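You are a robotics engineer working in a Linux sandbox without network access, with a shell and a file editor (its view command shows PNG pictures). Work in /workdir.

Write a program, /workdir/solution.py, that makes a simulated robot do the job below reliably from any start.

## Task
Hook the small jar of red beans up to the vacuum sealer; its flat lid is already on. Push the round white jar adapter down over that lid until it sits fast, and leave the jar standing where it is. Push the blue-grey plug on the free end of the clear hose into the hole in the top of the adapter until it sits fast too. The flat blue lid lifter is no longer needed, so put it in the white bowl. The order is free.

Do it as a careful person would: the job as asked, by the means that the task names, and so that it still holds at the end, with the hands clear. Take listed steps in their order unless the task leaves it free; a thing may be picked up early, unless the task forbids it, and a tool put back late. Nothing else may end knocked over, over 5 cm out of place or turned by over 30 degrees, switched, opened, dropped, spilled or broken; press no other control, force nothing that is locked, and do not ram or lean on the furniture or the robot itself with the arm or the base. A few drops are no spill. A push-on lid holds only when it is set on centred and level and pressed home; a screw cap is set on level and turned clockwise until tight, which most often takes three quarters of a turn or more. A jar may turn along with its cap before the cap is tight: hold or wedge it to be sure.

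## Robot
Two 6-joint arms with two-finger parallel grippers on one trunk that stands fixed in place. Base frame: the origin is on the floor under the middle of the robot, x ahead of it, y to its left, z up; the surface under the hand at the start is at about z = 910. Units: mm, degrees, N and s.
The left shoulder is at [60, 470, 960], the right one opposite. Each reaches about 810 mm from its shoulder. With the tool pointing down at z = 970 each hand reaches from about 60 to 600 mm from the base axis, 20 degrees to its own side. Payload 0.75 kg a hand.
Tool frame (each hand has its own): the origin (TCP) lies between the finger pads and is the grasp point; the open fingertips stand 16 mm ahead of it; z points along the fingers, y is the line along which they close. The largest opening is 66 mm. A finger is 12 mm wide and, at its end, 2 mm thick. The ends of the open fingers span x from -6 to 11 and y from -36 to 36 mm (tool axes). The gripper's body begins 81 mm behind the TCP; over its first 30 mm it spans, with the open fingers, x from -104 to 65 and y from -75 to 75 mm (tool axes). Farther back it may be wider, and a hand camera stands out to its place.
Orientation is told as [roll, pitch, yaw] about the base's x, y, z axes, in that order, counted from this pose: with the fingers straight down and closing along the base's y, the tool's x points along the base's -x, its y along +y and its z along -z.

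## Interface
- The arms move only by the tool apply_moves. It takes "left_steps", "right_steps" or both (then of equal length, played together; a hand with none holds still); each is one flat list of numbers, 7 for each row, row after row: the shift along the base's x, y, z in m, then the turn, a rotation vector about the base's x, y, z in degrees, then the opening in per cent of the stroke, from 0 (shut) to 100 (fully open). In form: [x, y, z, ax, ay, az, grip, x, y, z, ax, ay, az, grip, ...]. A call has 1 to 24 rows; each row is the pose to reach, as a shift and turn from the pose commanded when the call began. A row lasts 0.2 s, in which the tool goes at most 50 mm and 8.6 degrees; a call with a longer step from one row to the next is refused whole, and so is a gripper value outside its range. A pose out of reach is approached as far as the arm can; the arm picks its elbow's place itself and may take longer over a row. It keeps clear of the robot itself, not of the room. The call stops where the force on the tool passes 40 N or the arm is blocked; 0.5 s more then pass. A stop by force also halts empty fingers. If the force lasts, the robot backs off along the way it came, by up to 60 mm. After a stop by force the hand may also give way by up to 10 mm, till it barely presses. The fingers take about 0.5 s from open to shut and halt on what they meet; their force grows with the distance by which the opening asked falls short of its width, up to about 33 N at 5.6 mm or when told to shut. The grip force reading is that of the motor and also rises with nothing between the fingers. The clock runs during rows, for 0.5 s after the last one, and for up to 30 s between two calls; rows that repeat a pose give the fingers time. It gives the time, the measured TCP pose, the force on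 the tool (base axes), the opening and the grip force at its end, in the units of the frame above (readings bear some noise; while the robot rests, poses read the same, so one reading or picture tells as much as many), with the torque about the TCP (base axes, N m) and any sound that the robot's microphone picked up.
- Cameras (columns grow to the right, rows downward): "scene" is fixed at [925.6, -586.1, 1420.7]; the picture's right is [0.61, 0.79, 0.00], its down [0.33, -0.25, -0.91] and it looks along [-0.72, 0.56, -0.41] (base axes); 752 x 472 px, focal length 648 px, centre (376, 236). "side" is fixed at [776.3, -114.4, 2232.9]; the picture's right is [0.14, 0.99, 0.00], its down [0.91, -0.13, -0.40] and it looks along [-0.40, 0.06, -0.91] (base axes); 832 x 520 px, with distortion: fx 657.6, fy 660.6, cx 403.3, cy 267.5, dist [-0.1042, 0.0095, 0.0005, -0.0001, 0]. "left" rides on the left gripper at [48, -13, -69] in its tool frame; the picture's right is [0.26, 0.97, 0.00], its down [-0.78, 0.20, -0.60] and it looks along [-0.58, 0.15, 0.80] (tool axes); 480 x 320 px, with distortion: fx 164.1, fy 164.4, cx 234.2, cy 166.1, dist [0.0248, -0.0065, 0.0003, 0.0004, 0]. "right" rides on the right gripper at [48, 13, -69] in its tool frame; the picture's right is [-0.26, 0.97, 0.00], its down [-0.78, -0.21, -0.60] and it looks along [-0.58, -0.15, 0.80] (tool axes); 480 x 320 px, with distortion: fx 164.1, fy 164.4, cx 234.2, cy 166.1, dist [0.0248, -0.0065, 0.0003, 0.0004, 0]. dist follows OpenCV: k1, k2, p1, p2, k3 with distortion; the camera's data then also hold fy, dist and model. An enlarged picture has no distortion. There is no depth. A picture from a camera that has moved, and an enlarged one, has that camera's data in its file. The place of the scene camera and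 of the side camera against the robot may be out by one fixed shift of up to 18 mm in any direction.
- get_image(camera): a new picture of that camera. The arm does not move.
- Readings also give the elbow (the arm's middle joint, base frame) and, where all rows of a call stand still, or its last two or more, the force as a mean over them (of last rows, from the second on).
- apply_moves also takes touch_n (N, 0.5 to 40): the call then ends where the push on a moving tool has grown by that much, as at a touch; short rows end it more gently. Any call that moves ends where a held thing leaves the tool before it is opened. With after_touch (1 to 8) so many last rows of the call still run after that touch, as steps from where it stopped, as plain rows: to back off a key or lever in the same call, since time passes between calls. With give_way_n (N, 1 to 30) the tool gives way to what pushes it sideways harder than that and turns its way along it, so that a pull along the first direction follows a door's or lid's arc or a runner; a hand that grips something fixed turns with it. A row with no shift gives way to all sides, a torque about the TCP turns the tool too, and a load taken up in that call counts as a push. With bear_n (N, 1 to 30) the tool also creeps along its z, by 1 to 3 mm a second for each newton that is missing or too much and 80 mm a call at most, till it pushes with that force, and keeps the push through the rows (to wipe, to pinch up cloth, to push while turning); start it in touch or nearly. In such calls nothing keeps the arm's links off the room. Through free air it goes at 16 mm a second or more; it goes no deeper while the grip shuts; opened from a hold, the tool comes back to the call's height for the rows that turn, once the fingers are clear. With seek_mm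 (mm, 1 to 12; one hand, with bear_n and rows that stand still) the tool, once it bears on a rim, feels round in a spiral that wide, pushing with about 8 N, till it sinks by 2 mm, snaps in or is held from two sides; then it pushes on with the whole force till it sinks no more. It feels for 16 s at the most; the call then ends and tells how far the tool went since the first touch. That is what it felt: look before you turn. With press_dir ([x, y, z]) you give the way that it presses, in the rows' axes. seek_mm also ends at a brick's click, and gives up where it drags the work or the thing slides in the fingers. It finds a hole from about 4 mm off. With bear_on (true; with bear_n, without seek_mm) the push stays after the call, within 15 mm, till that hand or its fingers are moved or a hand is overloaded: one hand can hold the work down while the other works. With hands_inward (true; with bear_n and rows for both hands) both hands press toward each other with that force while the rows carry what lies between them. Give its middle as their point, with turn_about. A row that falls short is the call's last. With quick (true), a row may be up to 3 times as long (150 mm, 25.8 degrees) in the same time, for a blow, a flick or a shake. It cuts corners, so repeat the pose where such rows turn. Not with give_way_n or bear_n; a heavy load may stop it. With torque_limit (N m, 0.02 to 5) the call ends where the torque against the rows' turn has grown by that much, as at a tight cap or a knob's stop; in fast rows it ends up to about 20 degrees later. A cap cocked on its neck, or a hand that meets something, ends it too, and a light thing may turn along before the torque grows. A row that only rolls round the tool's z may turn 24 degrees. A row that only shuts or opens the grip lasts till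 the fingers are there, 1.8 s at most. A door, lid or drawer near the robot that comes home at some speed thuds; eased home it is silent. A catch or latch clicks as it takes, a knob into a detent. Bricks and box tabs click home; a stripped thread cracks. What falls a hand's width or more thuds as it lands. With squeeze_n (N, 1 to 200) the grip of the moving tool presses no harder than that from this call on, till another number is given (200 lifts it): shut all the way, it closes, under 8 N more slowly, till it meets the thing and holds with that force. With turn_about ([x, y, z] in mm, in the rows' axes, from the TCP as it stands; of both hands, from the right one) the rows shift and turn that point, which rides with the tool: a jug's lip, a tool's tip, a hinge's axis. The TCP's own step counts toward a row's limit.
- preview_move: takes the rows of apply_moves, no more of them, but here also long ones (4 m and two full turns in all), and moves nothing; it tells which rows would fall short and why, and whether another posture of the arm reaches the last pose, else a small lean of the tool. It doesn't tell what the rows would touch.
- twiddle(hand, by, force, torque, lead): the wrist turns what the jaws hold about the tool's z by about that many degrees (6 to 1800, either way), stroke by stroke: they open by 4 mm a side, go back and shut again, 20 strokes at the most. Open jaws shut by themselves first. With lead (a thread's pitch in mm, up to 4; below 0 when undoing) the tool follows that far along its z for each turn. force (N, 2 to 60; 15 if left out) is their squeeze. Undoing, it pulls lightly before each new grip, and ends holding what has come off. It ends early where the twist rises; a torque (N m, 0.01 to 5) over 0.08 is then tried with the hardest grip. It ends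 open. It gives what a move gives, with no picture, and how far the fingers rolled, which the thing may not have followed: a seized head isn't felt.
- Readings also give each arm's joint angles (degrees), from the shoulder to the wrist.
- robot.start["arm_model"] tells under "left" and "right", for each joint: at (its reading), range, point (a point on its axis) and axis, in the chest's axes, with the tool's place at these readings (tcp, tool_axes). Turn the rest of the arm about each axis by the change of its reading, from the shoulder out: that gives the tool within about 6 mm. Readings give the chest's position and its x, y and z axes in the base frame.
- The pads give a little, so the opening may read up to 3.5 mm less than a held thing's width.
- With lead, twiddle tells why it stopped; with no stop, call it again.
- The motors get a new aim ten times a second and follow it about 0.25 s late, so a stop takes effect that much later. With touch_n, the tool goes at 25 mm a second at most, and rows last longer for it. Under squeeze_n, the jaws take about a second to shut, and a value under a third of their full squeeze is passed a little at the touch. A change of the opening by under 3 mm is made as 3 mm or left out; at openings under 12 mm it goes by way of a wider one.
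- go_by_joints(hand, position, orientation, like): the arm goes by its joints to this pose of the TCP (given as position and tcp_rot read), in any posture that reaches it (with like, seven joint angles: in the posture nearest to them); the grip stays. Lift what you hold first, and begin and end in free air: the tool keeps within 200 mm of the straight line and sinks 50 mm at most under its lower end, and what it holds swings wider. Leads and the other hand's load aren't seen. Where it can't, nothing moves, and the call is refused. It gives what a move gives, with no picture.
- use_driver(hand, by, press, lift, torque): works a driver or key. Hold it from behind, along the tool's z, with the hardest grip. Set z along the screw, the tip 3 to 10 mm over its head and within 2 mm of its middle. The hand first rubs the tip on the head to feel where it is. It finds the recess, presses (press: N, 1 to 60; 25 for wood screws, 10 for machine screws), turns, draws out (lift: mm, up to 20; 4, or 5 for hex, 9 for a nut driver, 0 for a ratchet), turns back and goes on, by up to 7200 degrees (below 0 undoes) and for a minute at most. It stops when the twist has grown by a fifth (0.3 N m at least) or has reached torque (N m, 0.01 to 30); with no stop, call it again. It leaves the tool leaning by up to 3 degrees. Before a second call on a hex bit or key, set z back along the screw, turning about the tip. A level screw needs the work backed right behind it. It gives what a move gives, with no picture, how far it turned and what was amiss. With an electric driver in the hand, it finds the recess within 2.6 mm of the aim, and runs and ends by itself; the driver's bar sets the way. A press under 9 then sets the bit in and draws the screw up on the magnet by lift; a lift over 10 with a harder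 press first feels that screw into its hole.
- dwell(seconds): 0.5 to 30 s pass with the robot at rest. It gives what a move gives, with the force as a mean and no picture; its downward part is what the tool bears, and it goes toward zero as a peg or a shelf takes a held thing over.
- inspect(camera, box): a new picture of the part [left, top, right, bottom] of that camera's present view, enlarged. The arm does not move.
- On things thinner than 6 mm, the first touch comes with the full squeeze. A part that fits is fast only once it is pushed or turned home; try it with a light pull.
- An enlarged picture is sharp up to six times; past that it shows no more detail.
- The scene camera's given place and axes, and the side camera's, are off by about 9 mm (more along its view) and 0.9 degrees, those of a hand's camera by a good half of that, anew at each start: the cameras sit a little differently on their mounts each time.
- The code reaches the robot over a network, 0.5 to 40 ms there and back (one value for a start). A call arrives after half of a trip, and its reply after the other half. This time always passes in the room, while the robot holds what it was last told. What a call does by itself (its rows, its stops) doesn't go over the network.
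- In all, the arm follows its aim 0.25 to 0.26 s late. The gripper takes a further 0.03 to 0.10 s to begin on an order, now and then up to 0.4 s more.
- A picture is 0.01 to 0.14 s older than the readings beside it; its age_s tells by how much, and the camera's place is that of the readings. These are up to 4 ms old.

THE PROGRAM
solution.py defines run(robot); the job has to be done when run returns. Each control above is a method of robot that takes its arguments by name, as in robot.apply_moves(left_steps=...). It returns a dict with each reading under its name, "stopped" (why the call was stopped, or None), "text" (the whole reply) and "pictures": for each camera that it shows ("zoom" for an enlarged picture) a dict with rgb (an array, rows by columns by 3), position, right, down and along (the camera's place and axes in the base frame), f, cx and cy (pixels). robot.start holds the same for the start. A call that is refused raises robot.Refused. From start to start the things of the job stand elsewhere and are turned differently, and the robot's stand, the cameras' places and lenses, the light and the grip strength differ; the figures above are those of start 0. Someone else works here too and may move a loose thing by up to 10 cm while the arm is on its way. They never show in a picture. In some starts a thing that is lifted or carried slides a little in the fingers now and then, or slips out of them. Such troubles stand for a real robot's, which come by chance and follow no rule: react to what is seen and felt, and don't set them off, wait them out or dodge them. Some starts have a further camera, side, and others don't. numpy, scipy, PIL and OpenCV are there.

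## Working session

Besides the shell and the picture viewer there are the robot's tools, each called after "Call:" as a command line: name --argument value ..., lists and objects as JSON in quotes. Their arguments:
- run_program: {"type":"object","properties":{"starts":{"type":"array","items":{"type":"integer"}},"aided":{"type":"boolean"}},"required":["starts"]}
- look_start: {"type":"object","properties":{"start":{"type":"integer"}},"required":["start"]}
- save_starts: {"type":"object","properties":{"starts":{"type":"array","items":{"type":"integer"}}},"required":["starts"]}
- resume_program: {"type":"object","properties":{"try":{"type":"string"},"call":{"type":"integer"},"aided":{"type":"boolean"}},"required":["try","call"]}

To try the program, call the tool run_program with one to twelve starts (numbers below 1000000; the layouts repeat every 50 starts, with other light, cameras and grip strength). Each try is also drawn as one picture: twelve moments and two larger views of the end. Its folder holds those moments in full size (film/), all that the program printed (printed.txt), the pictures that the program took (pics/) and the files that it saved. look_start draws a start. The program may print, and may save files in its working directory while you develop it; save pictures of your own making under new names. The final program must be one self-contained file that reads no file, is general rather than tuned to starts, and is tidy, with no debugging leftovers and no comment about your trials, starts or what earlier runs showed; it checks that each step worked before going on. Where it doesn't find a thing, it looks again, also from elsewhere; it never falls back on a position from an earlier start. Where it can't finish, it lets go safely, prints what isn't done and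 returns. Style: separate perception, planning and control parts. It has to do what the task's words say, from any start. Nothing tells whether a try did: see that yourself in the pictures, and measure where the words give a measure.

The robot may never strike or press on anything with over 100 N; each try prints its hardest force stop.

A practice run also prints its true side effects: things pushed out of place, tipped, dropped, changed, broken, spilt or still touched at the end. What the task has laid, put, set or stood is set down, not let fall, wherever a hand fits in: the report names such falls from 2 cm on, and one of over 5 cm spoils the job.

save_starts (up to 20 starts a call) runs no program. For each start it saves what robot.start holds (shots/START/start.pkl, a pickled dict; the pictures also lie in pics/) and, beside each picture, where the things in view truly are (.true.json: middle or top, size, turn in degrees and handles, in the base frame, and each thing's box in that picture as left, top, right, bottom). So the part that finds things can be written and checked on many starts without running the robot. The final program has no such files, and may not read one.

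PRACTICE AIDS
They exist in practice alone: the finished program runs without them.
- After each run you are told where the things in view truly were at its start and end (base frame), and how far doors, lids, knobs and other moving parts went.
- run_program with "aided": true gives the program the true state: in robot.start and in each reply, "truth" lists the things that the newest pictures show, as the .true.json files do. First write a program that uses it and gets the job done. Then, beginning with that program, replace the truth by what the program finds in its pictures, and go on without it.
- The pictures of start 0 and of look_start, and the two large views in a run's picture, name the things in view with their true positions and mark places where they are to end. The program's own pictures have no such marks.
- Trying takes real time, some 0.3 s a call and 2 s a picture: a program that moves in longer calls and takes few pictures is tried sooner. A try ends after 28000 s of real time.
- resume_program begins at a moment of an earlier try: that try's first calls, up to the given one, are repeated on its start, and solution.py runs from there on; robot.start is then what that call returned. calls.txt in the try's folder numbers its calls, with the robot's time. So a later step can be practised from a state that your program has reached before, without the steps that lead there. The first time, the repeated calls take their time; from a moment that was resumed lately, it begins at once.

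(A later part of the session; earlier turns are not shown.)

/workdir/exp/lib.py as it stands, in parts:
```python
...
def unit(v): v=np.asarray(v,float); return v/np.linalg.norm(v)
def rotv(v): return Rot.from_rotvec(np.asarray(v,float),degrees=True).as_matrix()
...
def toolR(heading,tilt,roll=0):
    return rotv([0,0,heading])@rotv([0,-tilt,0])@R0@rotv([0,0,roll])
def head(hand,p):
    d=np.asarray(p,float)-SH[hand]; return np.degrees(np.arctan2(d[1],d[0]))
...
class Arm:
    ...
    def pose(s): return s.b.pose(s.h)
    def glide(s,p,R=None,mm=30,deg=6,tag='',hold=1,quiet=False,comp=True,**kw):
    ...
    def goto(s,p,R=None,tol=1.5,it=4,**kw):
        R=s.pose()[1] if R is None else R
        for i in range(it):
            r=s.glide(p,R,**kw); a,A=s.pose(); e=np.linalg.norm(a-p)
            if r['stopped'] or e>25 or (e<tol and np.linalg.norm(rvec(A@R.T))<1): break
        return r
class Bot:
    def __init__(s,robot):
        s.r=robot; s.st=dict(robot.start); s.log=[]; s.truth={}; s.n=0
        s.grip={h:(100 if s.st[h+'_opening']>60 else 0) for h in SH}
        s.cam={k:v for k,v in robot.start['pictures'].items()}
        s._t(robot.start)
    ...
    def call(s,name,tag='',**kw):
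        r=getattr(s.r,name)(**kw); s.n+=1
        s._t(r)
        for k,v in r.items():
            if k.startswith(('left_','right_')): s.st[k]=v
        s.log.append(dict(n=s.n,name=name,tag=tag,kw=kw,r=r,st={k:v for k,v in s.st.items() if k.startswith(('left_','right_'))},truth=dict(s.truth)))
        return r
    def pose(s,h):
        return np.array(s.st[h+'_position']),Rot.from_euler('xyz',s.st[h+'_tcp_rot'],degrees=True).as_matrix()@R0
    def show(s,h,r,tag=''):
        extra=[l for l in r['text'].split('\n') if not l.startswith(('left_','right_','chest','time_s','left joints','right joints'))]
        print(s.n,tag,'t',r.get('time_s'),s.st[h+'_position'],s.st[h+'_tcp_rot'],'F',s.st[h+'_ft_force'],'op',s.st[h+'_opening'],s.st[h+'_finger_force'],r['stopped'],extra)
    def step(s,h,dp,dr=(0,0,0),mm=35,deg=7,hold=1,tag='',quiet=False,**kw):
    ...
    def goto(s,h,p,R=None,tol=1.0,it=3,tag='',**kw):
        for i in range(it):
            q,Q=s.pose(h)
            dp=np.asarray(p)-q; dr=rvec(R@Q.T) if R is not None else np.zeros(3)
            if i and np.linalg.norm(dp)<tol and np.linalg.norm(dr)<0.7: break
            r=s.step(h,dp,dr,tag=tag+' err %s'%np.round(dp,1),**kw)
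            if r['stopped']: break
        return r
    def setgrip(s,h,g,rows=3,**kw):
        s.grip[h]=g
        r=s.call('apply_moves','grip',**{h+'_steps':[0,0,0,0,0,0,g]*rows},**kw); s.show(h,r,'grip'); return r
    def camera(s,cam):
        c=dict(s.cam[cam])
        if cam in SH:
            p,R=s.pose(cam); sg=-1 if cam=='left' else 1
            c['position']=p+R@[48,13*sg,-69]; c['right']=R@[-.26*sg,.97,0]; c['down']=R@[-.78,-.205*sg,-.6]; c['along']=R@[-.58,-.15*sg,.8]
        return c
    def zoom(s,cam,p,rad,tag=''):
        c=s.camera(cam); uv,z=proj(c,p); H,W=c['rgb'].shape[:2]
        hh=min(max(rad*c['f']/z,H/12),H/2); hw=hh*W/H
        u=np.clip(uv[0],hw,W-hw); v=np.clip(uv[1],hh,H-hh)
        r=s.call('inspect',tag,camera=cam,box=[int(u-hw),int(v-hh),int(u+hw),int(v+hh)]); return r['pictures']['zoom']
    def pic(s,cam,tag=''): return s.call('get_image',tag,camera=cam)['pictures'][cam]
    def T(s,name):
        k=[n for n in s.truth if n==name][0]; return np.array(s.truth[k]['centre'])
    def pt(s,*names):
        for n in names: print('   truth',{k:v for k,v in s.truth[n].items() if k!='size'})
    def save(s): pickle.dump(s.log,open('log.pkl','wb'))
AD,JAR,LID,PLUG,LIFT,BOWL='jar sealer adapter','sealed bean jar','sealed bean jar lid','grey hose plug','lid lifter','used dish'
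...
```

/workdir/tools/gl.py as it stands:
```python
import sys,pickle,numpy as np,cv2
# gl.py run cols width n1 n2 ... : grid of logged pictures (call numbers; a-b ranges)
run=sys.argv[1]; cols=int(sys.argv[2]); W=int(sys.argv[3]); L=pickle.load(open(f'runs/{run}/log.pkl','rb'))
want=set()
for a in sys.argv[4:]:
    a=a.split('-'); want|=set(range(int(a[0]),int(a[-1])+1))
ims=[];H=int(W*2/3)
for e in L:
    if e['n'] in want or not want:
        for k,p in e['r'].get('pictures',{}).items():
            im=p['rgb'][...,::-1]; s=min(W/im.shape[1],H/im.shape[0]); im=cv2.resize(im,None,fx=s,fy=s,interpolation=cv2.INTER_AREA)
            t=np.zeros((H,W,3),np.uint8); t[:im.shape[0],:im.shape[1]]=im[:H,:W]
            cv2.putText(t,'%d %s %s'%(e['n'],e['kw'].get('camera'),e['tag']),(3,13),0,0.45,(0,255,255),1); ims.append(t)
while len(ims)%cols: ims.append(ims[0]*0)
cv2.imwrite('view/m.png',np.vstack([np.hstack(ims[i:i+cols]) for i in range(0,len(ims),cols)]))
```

View /workdir/view/m.png

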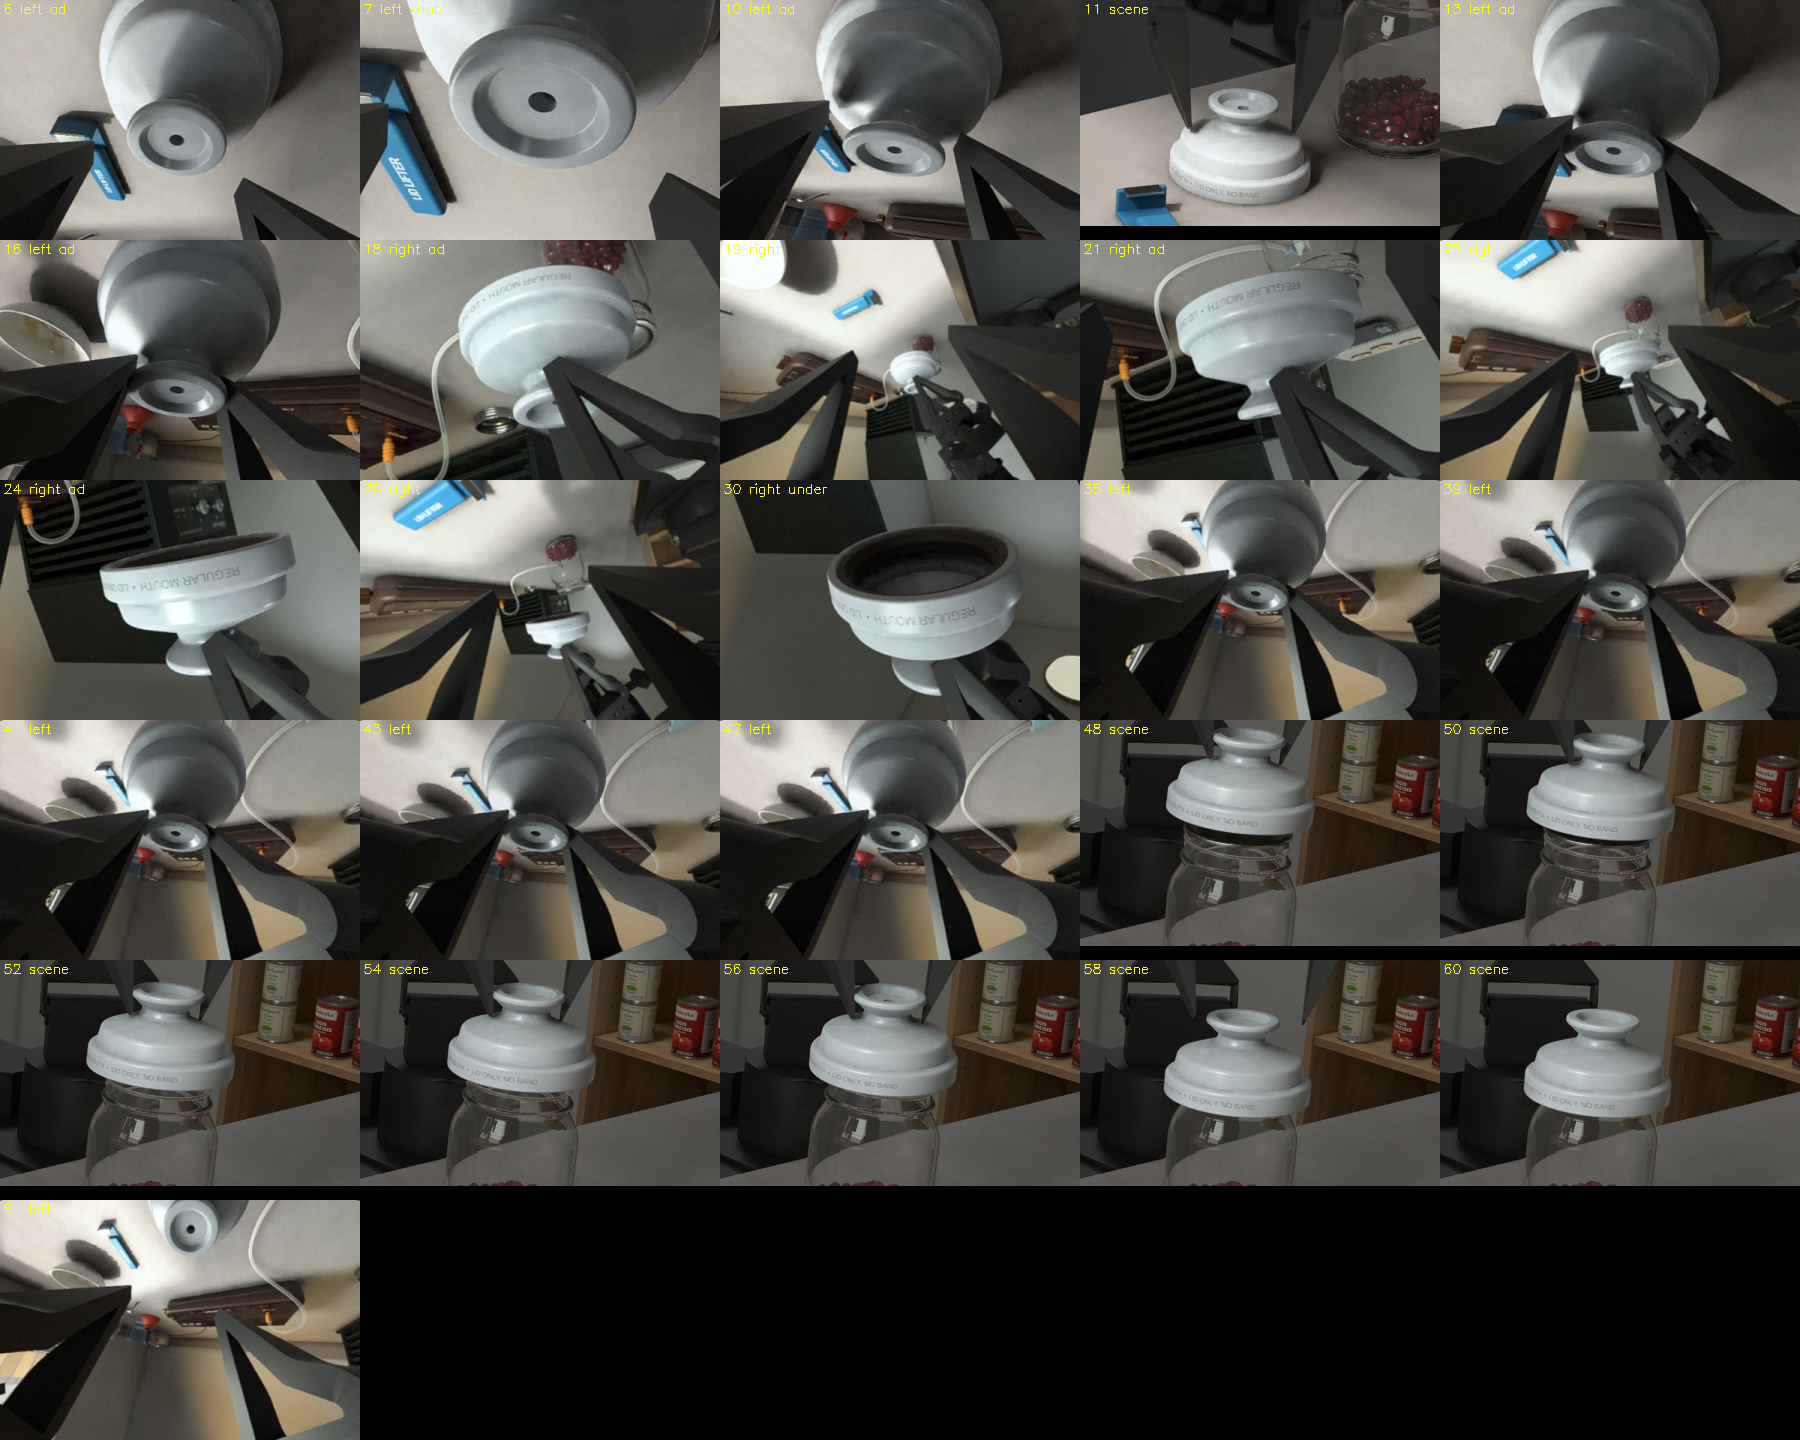

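```bash
cd /workdir; tail -2 runs/008_start31/calls.txt; python3 - <<'E'
s=open('exp/lib.py').read()
s=s.replace("r['stopped'],extra)","[x[:230] for x in extra if not x.startswith('stops so')])")
s=s.replace("print('   truth',{k:v for k,v in s.truth[n].items() if k!='size'})","t=s.truth[n]; print('   truth',n[-7:],t['centre'],t.get('yaw'),t.get('tilt'),t.get('foot_top_z'))")
s=s.replace("s.cam={k:v for k,v in robot.start['pictures'].items()}","s.cam={k:v for k,v in robot.start['pictures'].items()}")
s=s.replace("c=dict(s.cam[cam])","c=dict(s.cam[cam] if cam in s.cam else s.cam.setdefault(cam,s.pic(cam)))")
open('exp/lib.py','w').write(s)
E
cat > exp/e5.py <<'E'
def main(b):
    h='left'; a=Arm(b,h); b.pic('scene'); b.pic('side'); A=b.T(AD); K=A+[0,0,26]
    hd=head(h,A); R=toolR(hd,10)
    b.setgrip(h,0,rows=5)
    a.goto(K+[0,0,15]-16*R[:,2],R,tag='above',it=3); b.zoom(h,K,30); b.zoom('scene',K-[0,0,20],60)
    for n in (5,10,15,20,25):
        r=b.call('apply_moves',left_steps=[0,0,0,0,0,0,0]*12,bear_n=n,press_dir=[0,0,-1]); b.show(h,r,'bear %d'%n); b.zoom('scene',K-[0,0,20],60); b.pt(AD,JAR)
    a.glide(a.pose()[0]+[0,0,60],tag='up'); b.zoom('scene',K-[0,0,20],60); b.pt(AD,JAR)
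    G=b.T(PLUG); ax=rotv([0,0,102])@[1,0,0]
    b.setgrip(h,50)
    R=toolR(-78,0)
    a.goto(G+[0,30,200],R,it=1)
    a.goto(G+[0,0,50]+ax*30,toolR(-78,15),it=2); b.zoom(h,G,25,'plug'); b.pic(h); b.pic('scene'); b.pic('side'); b.pt(PLUG,JAR)
E
cat exp/lib.py exp/e5.py > solution.py
```

```text
60 50.7 s inspect
61 50.7 s get_image
```

Call:
resume_program --try "008_start31" --call 61 --aided true

```text
start 31: the program ran to its end; ended at 79 s after 29 calls; force stops 2, the hardest at 40 N; side effects: none; picture: runs/009_start31/film.png
truly, at the start (base frame, mm): sealed bean jar middle [375.0, 202.0, 971.0], turned -18.0 degrees; jar sealer adapter middle [367.0, 71.0, 936.0], turned 9.0 degrees; lid lifter middle [434.0, -36.0, 919.0], turned 163.0 degrees; used dish top [440.0, -229.0, 918.0], turned -34.0 degrees; sealed bean jar lid middle [375.0, 202.0, 1032.0], turned -88.0 degrees; grey hose plug middle [442.0, 339.0, 916.0], turned -78.0 degrees; used dish middle [440.0, -229.0, 944.0], turned -34.0 degrees; spare jar lid middle [545.0, -385.0, 912.0], turned -50.0 degrees; empty pint jar middle [590.0, -600.0, 971.0], turned -80.0 degrees; bent used jar lid middle [525.0, -678.0, 914.0], turned 110.0 degrees; clear hose middle [609.0, 290.0, 956.0]; top right unit drawer middle [457.0, -455.0, 781.0], slid to 0.0 (shut 0.0, open 475.0)
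truly, at the end (base frame, mm): sealed bean jar middle [375.0, 202.0, 971.0], turned -18.0 degrees; jar sealer adapter middle [375.0, 202.0, 1044.0], turned 2.0 degrees; lid lifter middle [434.0, -36.0, 919.0], turned 163.0 degrees; used dish top [440.0, -229.0, 918.0], turned -34.0 degrees; grey hose plug middle [442.0, 339.0, 916.0], turned -78.0 degrees; clear hose middle [609.0, 290.0, 956.0]; screw band middle [685.0, 472.0, 919.0], turned -90.0 degrees; flat jar lid middle [685.0, 472.0, 912.0], turned 70.0 degrees; used dish middle [440.0, -229.0, 944.0], turned -34.0 degrees; orange hose plug middle [730.0, 284.0, 989.0], turned -90.0 degrees; sealer lid middle [720.0, 144.0, 963.0], turned to -0.0 degrees (shut 0.0, open 100.0); spare jar lid middle [545.0, -385.0, 912.0], turned -50.0 degrees; vacuum sealer middle [757.0, 142.0, 944.0], turned -90.0 degrees
truly, parts that move: top right unit drawer slides from 0 (shut) to 475 (open) mm: 0 at the start, 0 to 0 on the way, 0 at the end; sealer lid turns from 0 (shut) to 100 (open) degrees: -0 at the start, -0 to -0 on the way, -0 at the end; sealer lock lever turns from 0 (shut) to 75 (open) degrees: 0 at the start, 0 to 0 on the way, 0 at the end
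sured one']
   truth adapter [375.0, 202.0, 1044.0] 2.0 0 [1018.0, 1071.0]
   truth ean jar [375.0, 202.0, 971.0] -18.0 0 [910.0, 1032.0]
20 up err [  2.   -4.2 -12.1] [ 0.6  1.3 -0. ] t 72.7 [376.5, 202.6, 1128.4] [-0.1, -14.6, -39.8] F [-11.5, 10.4, -12.1] op 0.0 0.0 []
   truth adapter [375.0, 202.0, 1044.0] 2.0 0 [1018.0, 1070.0]
   truth ean jar [375.0, 202.0, 971.0] -18.0 0 [910.0, 1032.0]
22 grip t 74.1 [376.9, 202.5, 1128.5] [0.1, -14.4, -39.9] F [-10.8, 9.9, -10.6] op 33.0 0.1 []
23  err [ 2.8 -2.5 -8.5] [-0.5  2.   0.1] t 76.2 [444.8, 366.5, 1107.5] [-2.1, -0.1, -77.9] F [-18.3, 4.2, -12.2] op 33.0 0.1 []
24  err [ 2.   0.6 -7.9] [0.3 1.3 0.2] t 78.0 [437.8, 368.9, 958.1] [-1.2, -14.4, -77.5] F [3.8, -1.4, 6.7] op 33.0 0.1 []
25  err [  0.2   0.7 -10.7] [0.3 1.5 0.2] t 79.0 [436.0, 369.0, 955.3] [-1.4, -14.4, -77.4] F [12.9, -2.0, 1.2] op 33.0 0.2 []
   truth se plug [442.0, 339.0, 916.0] -78.0 90 [910.0, 922.0]
   truth ean jar [375.0, 202.0, 971.0] -18.0 0 [910.0, 1032.0]
```

```bash
cd /workdir; head -24 runs/009_start31/printed.txt | cut -c1-300;  python3 tools/gl.py 009_start31 5 360 7-40
```

```text
3 grip t 52.6 [381.2, 200.5, 1138.6] [1.1, -35.0, -41.9] F [-3.9, 4.6, -5.1] op 0.0 25.4 []
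4 above err [ 2.1 -2.4 -2.9] [ 0.2  0.5 -0.1] t 54.4 [376.0, 201.4, 1095.9] [-0.2, -9.5, -40.4] F [-11.8, 11.1, -11.1] op 0.0 26.6 []
5 above err [ 2.4 -2.  -2.4] [ 0.4  0.3 -0.2] t 55.3 [376.3, 201.8, 1096.4] [0.1, -9.5, -40.5] F [9.2, -6.7, 5.4] op 0.0 25.6 []
6 above err [ 0.9 -0.8 -2.5] [0.1 0.1 0.3] t 56.3 [374.8, 203.0, 1096.3] [0.0, -9.9, -40.0] F [14.1, -11.7, 9.2] op 0.0 25.7 []
10 bear 5 t 59.4 [373.8, 204.1, 1078.1] [0.0, -11.6, -40.0] F [11.6, -9.2, 15.1] op 0.0 25.7 []
   truth adapter [376.0, 202.0, 1042.0] 2.0 0 [1016.0, 1068.0]
   truth ean jar [375.0, 202.0, 971.0] -18.0 0 [910.0, 1032.0]
12 bear 10 t 62.4 [373.4, 204.5, 1078.0] [0.0, -12.9, -40.0] F [10.1, -8.3, 19.7] op 0.0 25.6 []
   truth adapter [376.0, 202.0, 1042.0] 2.0 0 [1016.0, 1068.0]
   truth ean jar [375.0, 202.0, 971.0] -18.0 0 [910.0, 1032.0]
14 bear 15 t 65.4 [373.0, 204.6, 1078.2] [0.0, -14.2, -40.0] F [9.3, -8.0, 26.8] op 0.0 26.0 ['heard: snap']
   truth adapter [375.0, 202.0, 1042.0] 2.0 0 [1016.0, 1068.0]
   truth ean jar [375.0, 202.0, 971.0] -18.0 0 [910.0, 1032.0]
16 bear 20 t 68.4 [373.0, 204.6, 1078.2] [-0.1, -14.9, -40.0] F [9.6, -7.4, 32.9] op 0.0 26.0 []
   truth adapter [376.0, 202.0, 1042.0] 2.0 0 [1016.0, 1068.0]
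   truth ean jar [375.0, 202.0, 971.0] -18.0 0 [910.0, 1032.0]
18 bear 25 t 71.5 [374.5, 206.8, 1080.5] [0.3, -16.0, -39.9] F [-3.2, 3.8, 0.9] op 0.7 2.3 ['stopped in row 12 (left hand): the force on the tool passed its limit at 40 N (the readings are from after the stop); the commanded pose is now the measured one']
   truth adapter [375.0, 202.0, 1044.0] 2.0 0 [1018.0, 1071.0]
   truth ean jar [375.0, 202.0, 971.0] -18.0 0 [910.0, 1032.0]
20 up err [  2.   -4.2 -12.1] [ 0.6  1.3 -0. ] t 72.7 [376.5, 202.6, 1128.4] [-0.1, -14.6, -39.8] F [-11.5, 10.4, -12.1] op 0.0 0.0 []
   truth adapter [375.0, 202.0, 1044.0] 2.0 0 [1018.0, 1070.0]
   truth ean jar [375.0, 202.0, 971.0] -18.0 0 [910.0, 1032.0]
22 grip t 74.1 [376.9, 202.5, 1128.5] [0.1, -14.4, -39.9] F [-10.8, 9.9, -10.6] op 33.0 0.1 []
23  err [ 2.8 -2.5 -8.5] [-0.5  2.   0.1] t 76.2 [444.8, 366.5, 1107.5] [-2.1, -0.1, -77.9] F [-18.3, 4.2, -12.2] op 33.0 0.1 []
```

View /workdir/view/m.png

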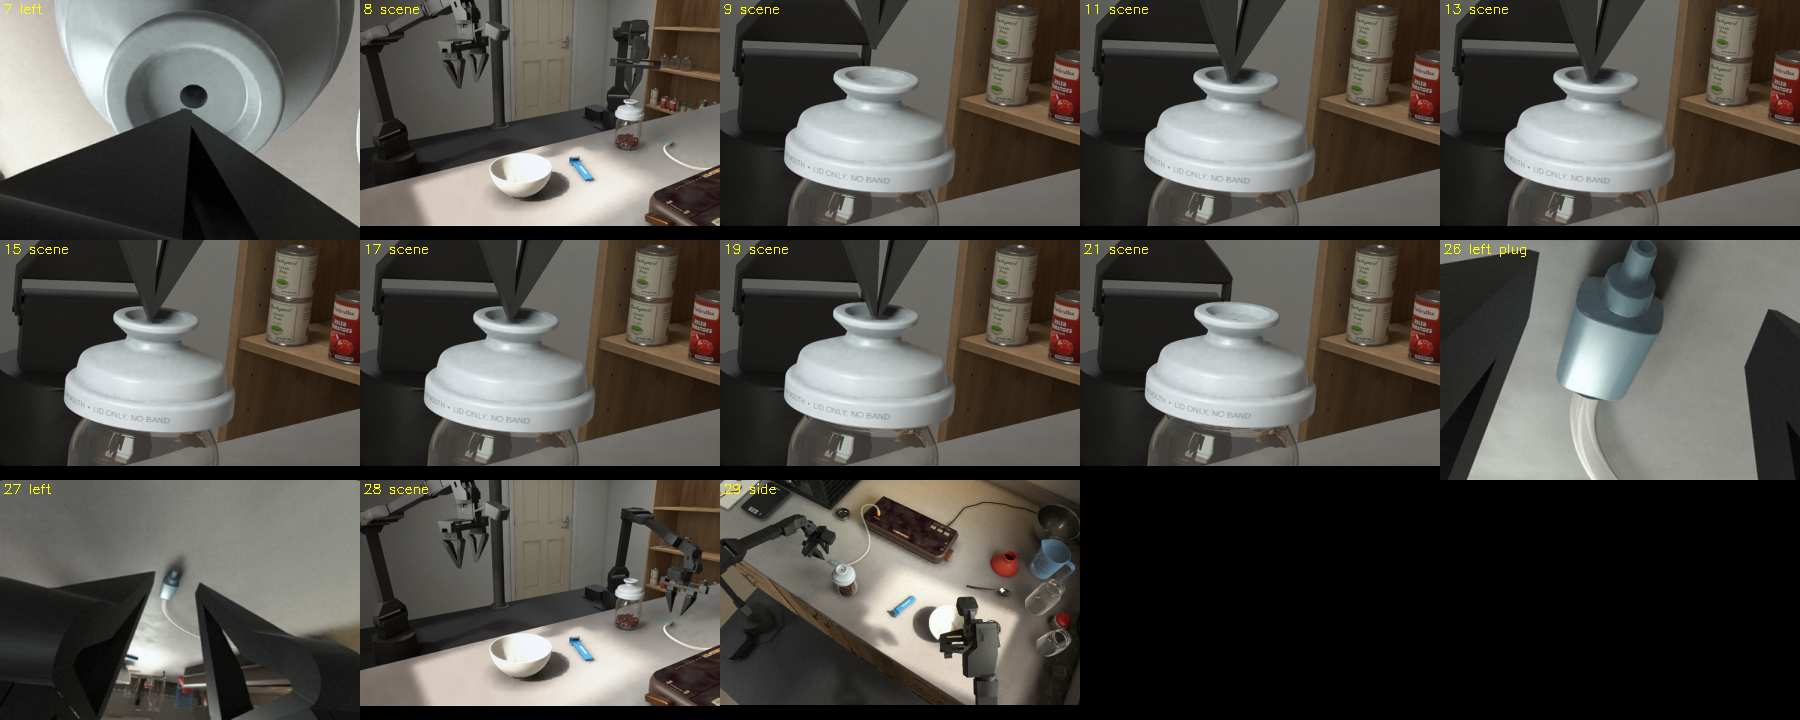

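```bash
cd /workdir; cat > exp/e6.py <<'E'
def main(b):
    h='left'; a=Arm(b,h); c=b.cam['scene']; P=np.array([400,200,1130.])
    b.setgrip(h,40)
    v=unit(c['position']-(P+[0,0,60]))
    for k,name in enumerate(('x','y')):
        if name=='x': x=-v; z=unit(np.array([0,0,-1.])-x*(x@[0,0,-1])); y=np.cross(z,x)
        else: y=v; z=unit(np.array([0,0,-1.])-y*(y@[0,0,-1])); x=np.cross(y,z)
        R=np.c_[x,y,z]
        a.goto(P,R,it=2); b.zoom('scene',P-z*100,150,name); b.zoom('scene',P-z*25,50,name)
E
cat exp/lib.py exp/e6.py > solution.py
```

```text
(no output)
```

Call:
run_program --starts '[19]' --aided true

```text
start 19: the program ran to its end; ended at 9 s after 9 calls; force stops 0; side effects: none; picture: runs/010_start19/film.png
truly, at the start (base frame, mm): sealed bean jar middle [393.0, 193.0, 971.0], turned 3.0 degrees; jar sealer adapter middle [412.0, 37.0, 936.0], turned 77.0 degrees; lid lifter middle [467.0, -90.0, 919.0], turned -169.0 degrees; used dish top [474.0, -261.0, 918.0], turned -28.0 degrees; sealed bean jar lid middle [393.0, 193.0, 1032.0], turned -67.0 degrees; grey hose plug middle [492.0, 289.0, 916.0], turned -78.0 degrees; used dish middle [474.0, -261.0, 944.0], turned -28.0 degrees; spare jar lid middle [595.0, -435.0, 912.0], turned -50.0 degrees; clear hose middle [659.0, 240.0, 956.0]; top right unit drawer middle [507.0, -505.0, 781.0], slid to 0.0 (shut 0.0, open 475.0); empty pint jar middle [640.0, -650.0, 971.0], turned -80.0 degrees; bent used jar lid middle [575.0, -728.0, 914.0], turned 110.0 degrees
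truly, at the end (base frame, mm): sealed bean jar middle [393.0, 193.0, 971.0], turned 3.0 degrees; jar sealer adapter middle [412.0, 37.0, 936.0], turned 77.0 degrees; lid lifter middle [467.0, -90.0, 919.0], turned -169.0 degrees; used dish top [474.0, -261.0, 918.0], turned -28.0 degrees; sealed bean jar lid middle [393.0, 193.0, 1032.0], turned -67.0 degrees; grey hose plug middle [492.0, 289.0, 916.0], turned -78.0 degrees; clear hose middle [659.0, 240.0, 956.0]; used dish middle [474.0, -261.0, 944.0], turned -28.0 degrees; spare jar lid middle [595.0, -435.0, 912.0], turned -50.0 degrees; orange hose plug middle [780.0, 234.0, 989.0], turned -90.0 degrees; sealer lid middle [770.0, 94.0, 963.0], turned to -0.0 degrees (shut 0.0, open 100.0); top right unit drawer middle [507.0, -505.0, 781.0], slid to 0.0 (shut 0.0, open 475.0); empty pint jar middle [640.0, -650.0, 971.0], turned -80.0 degrees
truly, parts that move: top right unit drawer slides from 0 (shut) to 475 (open) mm: 0 at the start, 0 to 0 on the way, 0 at the end; sealer lid turns from 0 (shut) to 100 (open) degrees: -0 at the start, -0 to -0 on the way, -0 at the end
1 grip t 1.4 [304.5, 182.2, 1165.2] [0.5, 0.2, 0.0] F [-2.0, 2.7, -4.3] op 26.0 0.0 []
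2  err [ 0.4  1.8 -3.8] [0.1 1.2 0.2] t 3.1 [400.4, 201.8, 1126.2] [-0.5, -3.9, -26.9] F [-14.2, 9.8, -8.8] op 26.0 0.1 []
3  err [ 1.7 -0.2  0.2] [-0.1  0.2 -0. ] t 4.0 [401.7, 199.8, 1130.2] [-0.2, -4.9, -27.2] F [-4.6, 4.6, -7.7] op 26.0 0.1 []
6  err [-4.1  0.6  8.8] [-1.5  1.9 -0.3] t 7.8 [395.9, 200.6, 1138.8] [4.0, -2.2, -117.5] F [-12.1, 8.5, -10.2] op 26.0 0.0 []
7  err [1.  0.8 0.1] [-0.1  0.5 -0.1] t 8.8 [401.0, 200.8, 1130.1] [4.6, -0.3, -117.3] F [8.1, -4.2, 9.3] op 26.0 0.1 []
```

```bash
cd /workdir; cat > /tmp/a.py <<'E'
import pickle,sys,numpy as np,cv2
sys.path.insert(0,'tools'); from kin import *
L=[e for e in pickle.load(open('runs/010_start19/log.pkl','rb')) if e['name']=='inspect']
out=[]
for i,e in enumerate(L):
    c=e['r']['pictures']['zoom']; p,R=pose(e['st'],'left'); ax=R[:,1] if e['tag']=='x' else R[:,0]
    sc,st,(u0,z0)=(1.8,20,(-125,-260)) if i%2==0 else (5,10,(-45,-75))
    W,H=450,540
    U,Z=np.meshgrid(u0+np.arange(W)/sc,z0+np.arange(H)/sc)
    X=p+U[...,None]*ax+Z[...,None]*R[:,2]-c['position']; d=X@c['along']
    im=cv2.remap(c['rgb'][...,::-1],(c['cx']+c['f']*(X@c['right'])/d).astype('f4'),(c['cy']+c['f']*(X@c['down'])/d).astype('f4'),cv2.INTER_LINEAR)
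    im=(255*(im/255.)**0.5).astype('u1')
    for u in range(-200,200,st):
        for z in range(-300,100,st): cv2.circle(im,(int((u-u0)*sc),int((z-z0)*sc)),3 if u==z==0 else 1,(0,0,255) if u%(5*st)==0 or z%(5*st)==0 else (0,255,255),-1)
    out.append(im)
cv2.imwrite('view/m.png',np.hstack(out))
E
python3 /tmp/a.py
```

```text
(no output)
```

View /workdir/view/m.png

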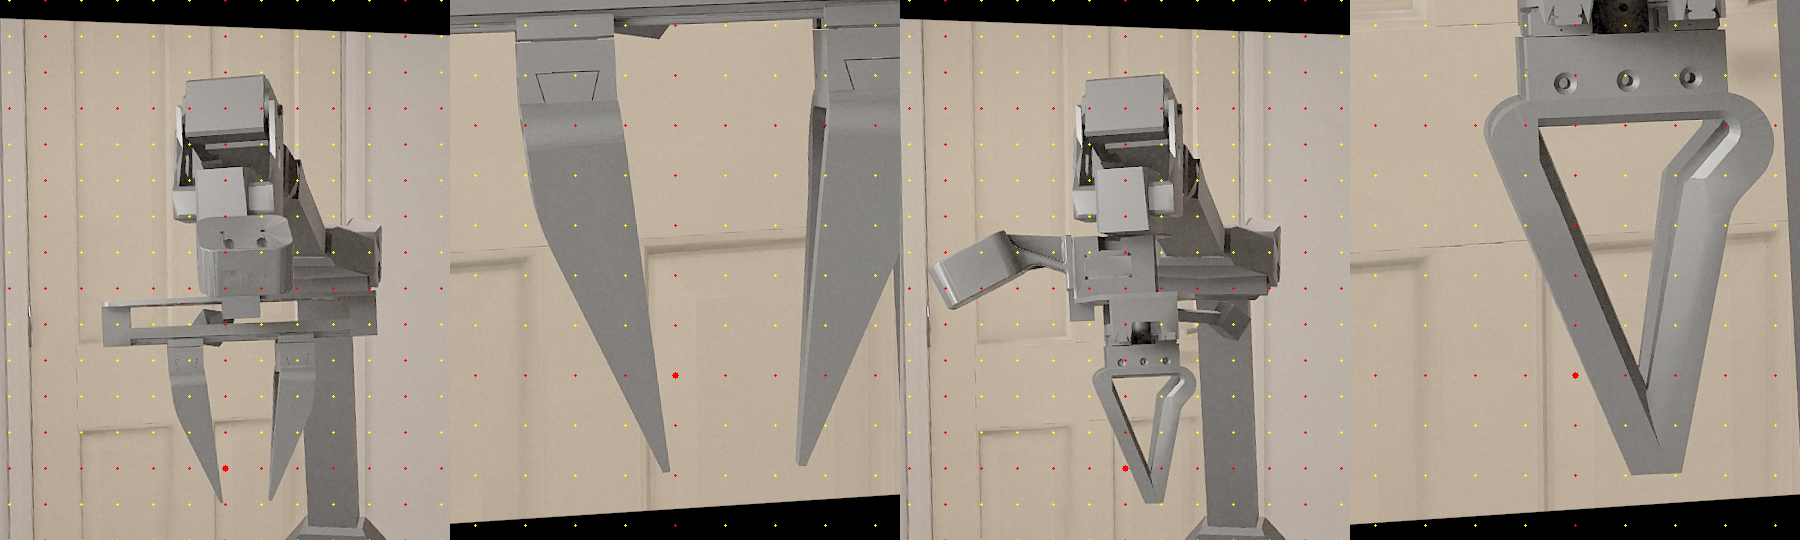

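```bash
cd /workdir; tail -1 runs/009_start31/calls.txt; cat > exp/e7.py <<'E'
def main(b):
    h='left'; a=Arm(b,h); b.pic('scene'); b.pic('side'); b.grip[h]=50
    G=b.T(PLUG); ax=rotv([0,0,102])@[1,0,0]
    R=toolR(-78,-10); tip=np.array([5.5,0,16])
    P=G-9*ax+[0,0,-4.5]-R@tip
    a.goto(P+[0,0,25],R); b.zoom(h,G,30,'plug')
    a.goto(P,R,mm=8); b.zoom(h,G,30,'plug'); b.zoom('scene',G,30)
    b.setgrip(h,0,rows=5); b.zoom(h,G,30,'plug'); b.pt(PLUG)
    a.goto(P+[0,0,60],R,it=1); b.zoom(h,G+[0,0,60],30,'plug'); b.pt(PLUG)
    a.goto(P+[0,0,220],R,it=1); b.pic('scene'); b.pt(PLUG)
    A=b.T(AD); K=A+[0,0,26]
    R2=toolR(-78,80); 
    a.goto(P+[0,-20,240],R2,it=2); print(b.st['left_joint angles']); b.pic('scene'); b.pic('side'); b.zoom(h,a.pose()[0]+R2@tip,30,'plug'); b.pt(PLUG)
    a.goto(K+[0,0,60]-R2@tip,R2,it=2); print(b.st['left_joint angles']); b.pic('scene'); b.pic('side'); b.pic(h); b.pt(PLUG,AD,JAR)
    for i in range(2):
        e=K+[0,0,19.5+3]-b.T(PLUG); a.goto(a.pose()[0]+e,R2,tag='servo',tol=1); b.zoom(h,K,40); b.pt(PLUG)
    b.zoom('scene',K,40)
E
cat exp/lib.py exp/e7.py > solution.py
```

```text
90 79.2 s get_image
```

Call:
resume_program --try "009_start31" --call 90 --aided true

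```text
start 31: the program ran to its end; ended at 102 s after 35 calls; force stops 1, the hardest at 40 N; side effects: hose grey is still touched; picture: runs/011_start31/film.png
truly, at the start (base frame, mm): sealed bean jar middle [375.0, 202.0, 971.0], turned -18.0 degrees; jar sealer adapter middle [367.0, 71.0, 936.0], turned 9.0 degrees; lid lifter middle [434.0, -36.0, 919.0], turned 163.0 degrees; used dish top [440.0, -229.0, 918.0], turned -34.0 degrees; sealed bean jar lid middle [375.0, 202.0, 1032.0], turned -88.0 degrees; grey hose plug middle [442.0, 339.0, 916.0], turned -78.0 degrees; used dish middle [440.0, -229.0, 944.0], turned -34.0 degrees; spare jar lid middle [545.0, -385.0, 912.0], turned -50.0 degrees; empty pint jar middle [590.0, -600.0, 971.0], turned -80.0 degrees; bent used jar lid middle [525.0, -678.0, 914.0], turned 110.0 degrees; clear hose middle [609.0, 290.0, 956.0]; top right unit drawer middle [457.0, -455.0, 781.0], slid to 0.0 (shut 0.0, open 475.0)
truly, at the end (base frame, mm): sealed bean jar middle [375.0, 202.0, 971.0], turned -18.0 degrees; jar sealer adapter middle [375.0, 202.0, 1044.0], turned 2.0 degrees; lid lifter middle [434.0, -36.0, 919.0], turned 163.0 degrees; used dish top [440.0, -229.0, 918.0], turned -34.0 degrees; grey hose plug middle [374.0, 203.0, 1092.0], turned 105.0 degrees; clear hose middle [560.0, 255.0, 1076.0]; used dish middle [440.0, -229.0, 944.0], turned -34.0 degrees; spare jar lid middle [545.0, -385.0, 912.0], turned -50.0 degrees; orange hose plug middle [730.0, 284.0, 989.0], turned -90.0 degrees; sealer lid middle [720.0, 144.0, 963.0], turned to -0.0 degrees (shut 0.0, open 100.0); vacuum sealer middle [757.0, 142.0, 944.0], turned -90.0 degrees; screw band middle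 [685.0, 472.0, 919.0], turned -90.0 degrees
truly, parts that move: top right unit drawer slides from 0 (shut) to 475 (open) mm: 0 at the start, 0 to 0 on the way, 0 at the end; sealer lid turns from 0 (shut) to 100 (open) degrees: -0 at the start, -0 to -0 on the way, -0 at the end
, -105.7]
   truth se plug [380.0, 212.0, 1129.0] 104.0 3 [1109.0, 1149.0]
   truth adapter [375.0, 202.0, 1044.0] 2.0 0 [1018.0, 1070.0]
   truth ean jar [375.0, 202.0, 971.0] -18.0 0 [910.0, 1032.0]
28 servo err [-1.3 -0.1 -1.1] [-0.1 -0.  -0.6] t 98.4 [365.1, 205.6, 1100.1] [0.1, -80.1, -78.7] F [3.0, 1.5, 6.2] op 16.2 32.8 []
29 servo err [ 0.  -1.   0.3] [ 0.  -0.1  0.3] t 99.4 [366.4, 204.7, 1101.5] [0.5, -80.0, -78.2] F [13.7, -2.6, -0.1] op 16.2 33.2 []
30 servo err [-0.9 -0.6  0.6] [-0.3  0.  -0.2] t 100.3 [365.5, 205.1, 1101.8] [-0.4, -80.3, -77.8] F [-1.0, -1.3, 4.5] op 16.2 33.0 []
31 servo err [-0.5  0.1 -1.7] [ 0.   0.3 -0.2] t 101.3 [365.9, 205.8, 1099.5] [-1.8, -79.9, -76.4] F [-1.4, -0.4, 1.0] op 16.2 33.3 []
   truth se plug [376.0, 202.0, 1090.0] 104.0 2 [1070.0, 1110.0]
33 servo err [ 0.2  0.2 -0.8] [0.  0.2 0. ] t 102.3 [365.1, 206.0, 1101.2] [-1.3, -79.9, -76.7] F [13.5, -3.9, -0.6] op 16.2 32.7 []
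   truth se plug [375.0, 203.0, 1092.0] 105.0 2 [1072.0, 1111.0]
```

```bash
cd /workdir; head -28 runs/011_start31/printed.txt | cut -c1-250;  python3 tools/gl.py 011_start31 5 360 3-40
```

```text
3  err [-2.   1.1  2.3] [-0.1 -0.3 -0.9] t 81.0 [443.6, 323.3, 953.6] [0.3, 9.8, -78.8] F [-14.9, 7.8, -4.9] op 33.0 0.1 []
4  err [-0.5  0.5 -0.3] [ 0.2  0.2 -0.3] t 82.0 [445.1, 322.7, 951.0] [-0.2, 10.2, -78.3] F [-15.9, 7.9, -4.2] op 33.0 0.0 []
7  err [ 0.8 -1.2  3.9] [-0.1 -0.2  0.4] t 83.7 [446.4, 321.0, 930.2] [0.2, 9.9, -77.6] F [4.1, -1.7, 6.3] op 33.0 0.0 []
8  err [ 0.1 -0.6  1. ] [ 0.  -0.2 -0. ] t 84.6 [445.7, 321.6, 927.3] [0.2, 10.0, -78.0] F [6.1, -3.1, 12.1] op 32.7 0.1 []
12 grip t 86.5 [446.4, 322.1, 927.2] [0.3, 10.0, -78.1] F [3.9, -1.7, 8.8] op 16.2 32.9 []
   truth se plug [441.0, 339.0, 916.0] -37.0 90 [910.0, 922.0]
14  err [-2.8  0.9 -5.6] [ 0.3  0.5 -0.2] t 87.7 [442.8, 323.1, 980.7] [-0.4, 10.4, -78.3] F [-1.6, 0.1, -9.0] op 16.2 33.1 []
   truth se plug [437.0, 340.0, 970.0] -13.0 90 [964.0, 976.0]
16  err [ 6.1 -3.7  3.6] [-0.6 -0.2  0.4] t 89.7 [451.7, 318.5, 1149.9] [0.1, 9.4, -77.6] F [-23.0, 10.0, -18.3] op 16.2 33.2 []
   truth se plug [447.0, 338.0, 1139.0] 55.0 90 [1132.0, 1145.0]
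18  err [ 7.6  1.1 -7.9] [0.2 1.7 0.8] t 93.5 [453.2, 303.3, 1158.4] [-8.7, -79.3, -68.6] F [3.6, -1.3, 6.2] op 16.2 33.3 []
19  err [ 4.8  0.8 -9.1] [-0.1  1.2  0.1] t 94.5 [450.4, 303.0, 1157.2] [-7.0, -79.8, -71.0] F [14.1, 0.3, 2.6] op 16.2 32.9 []
[-4.1, -0.2, 0.0, 103.3, 81.7, 80.2, -100.4]
   truth se plug [457.0, 301.0, 1148.0] 104.0 2 [1128.0, 1168.0]
23  err [-0.6 -0.7  2.4] [0.3 0.2 0. ] t 96.2 [371.3, 215.8, 1140.6] [-1.0, -79.7, -77.0] F [14.3, -0.7, 2.0] op 16.2 33.0 []
24  err [-0.5 -0.8 -0.5] [ 0.1 -0.3 -0. ] t 97.1 [371.4, 215.7, 1137.7] [1.9, -80.0, -79.9] F [1.0, -1.2, 6.7] op 16.2 32.6 []
[12.9, -12.7, 0.0, 120.8, 87.7, 63.4, -105.7]
   truth se plug [380.0, 212.0, 1129.0] 104.0 3 [1109.0, 1149.0]
   truth adapter [375.0, 202.0, 1044.0] 2.0 0 [1018.0, 1070.0]
   truth ean jar [375.0, 202.0, 971.0] -18.0 0 [910.0, 1032.0]
28 servo err [-1.3 -0.1 -1.1] [-0.1 -0.  -0.6] t 98.4 [365.1, 205.6, 1100.1] [0.1, -80.1, -78.7] F [3.0, 1.5, 6.2] op 16.2 32.8 []
29 servo err [ 0.  -1.   0.3] [ 0.  -0.1  0.3] t 99.4 [366.4, 204.7, 1101.5] [0.5, -80.0, -78.2] F [13.7, -2.6, -0.1] op 16.2 33.2 []
30 servo err [-0.9 -0.6  0.6] [-0.3  0.  -0.2] t 100.3 [365.5, 205.1, 1101.8] [-0.4, -80.3, -77.8] F [-1.0, -1.3, 4.5] op 16.2 33.0 []
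31 servo err [-0.5  0.1 -1.7] [ 0.   0.3 -0.2] t 101.3 [365.9, 205.8, 1099.5] [-1.8, -79.9, -76.4] F [-1.4, -0.4, 1.0] op 16.2 33.3 []
   truth se plug [376.0, 202.0, 1090.0] 104.0 2 [1070.0, 1110.0]
33 servo err [ 0.2  0.2 -0.8] [0.  0.2 0. ] t 102.3 [365.1, 206.0, 1101.2] [-1.3, -79.9, -76.7] F [13.5, -3.9, -0.6] op 16.2 32.7 []
   truth se plug [375.0, 203.0, 1092.0] 105.0 2 [1072.0, 1111.0]
                                                                                                                                                                                                                                                          
```

View /workdir/view/m.png

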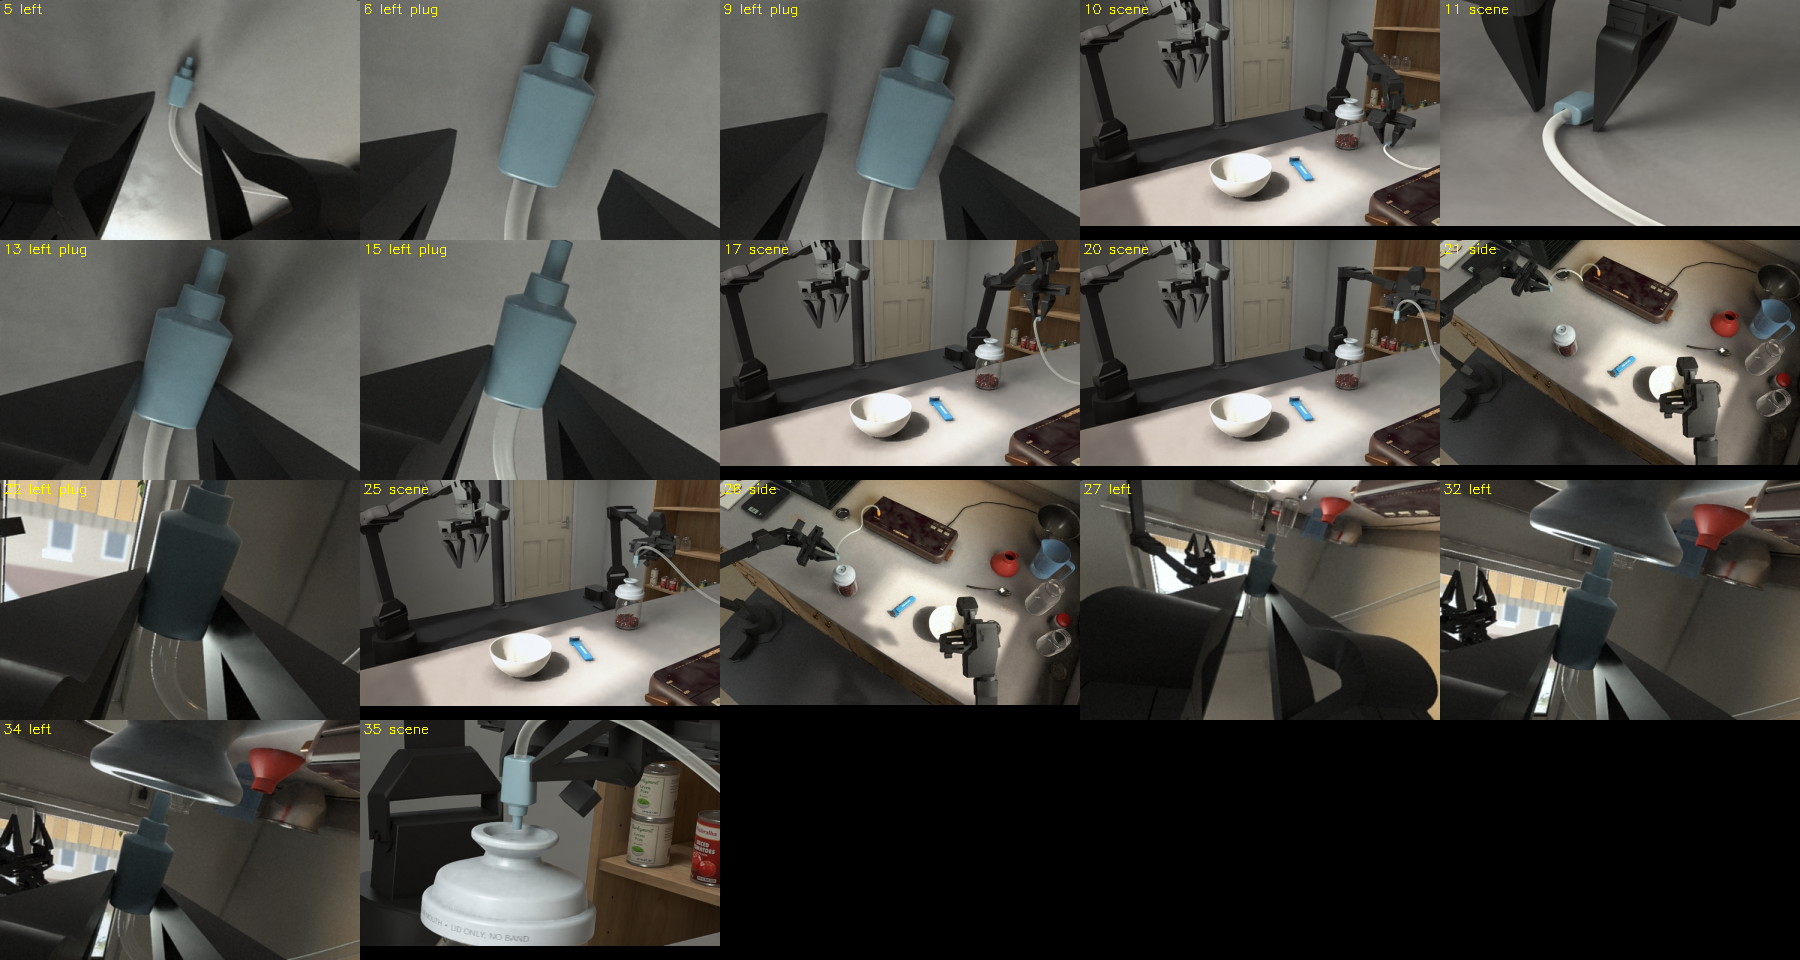

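```bash
cd /workdir; tail -1 runs/011_start31/calls.txt; cat > exp/e8.py <<'E'
def main(b):
    h='left'; a=Arm(b,h); b.pic('scene'); b.grip[h]=0
    A=b.T(AD); K=A+[0,0,26]; b.pic(h)
    for n in (3,8,13,18,23):
        r=b.call('apply_moves',left_steps=[0,0,0,0,0,0,0]*12,bear_n=n,press_dir=[0,0,-1]); b.show(h,r,'bear %d'%n); b.zoom('scene',K,35); b.pt(PLUG,AD,JAR)
        if 'heard' in r['text']: break
    b.zoom(h,K,40)
    b.setgrip(h,60); b.zoom('scene',K,35); b.pt(PLUG,AD,JAR)
    p,R=a.pose(); a.glide(p-R[:,2]*50+[0,0,10]); b.zoom('scene',K,35); b.pt(PLUG,AD,JAR); b.zoom(h,K,40); b.pic('scene')
E
cat exp/lib.py exp/e8.py > solution.py
```

```text
125 102.4 s inspect
```

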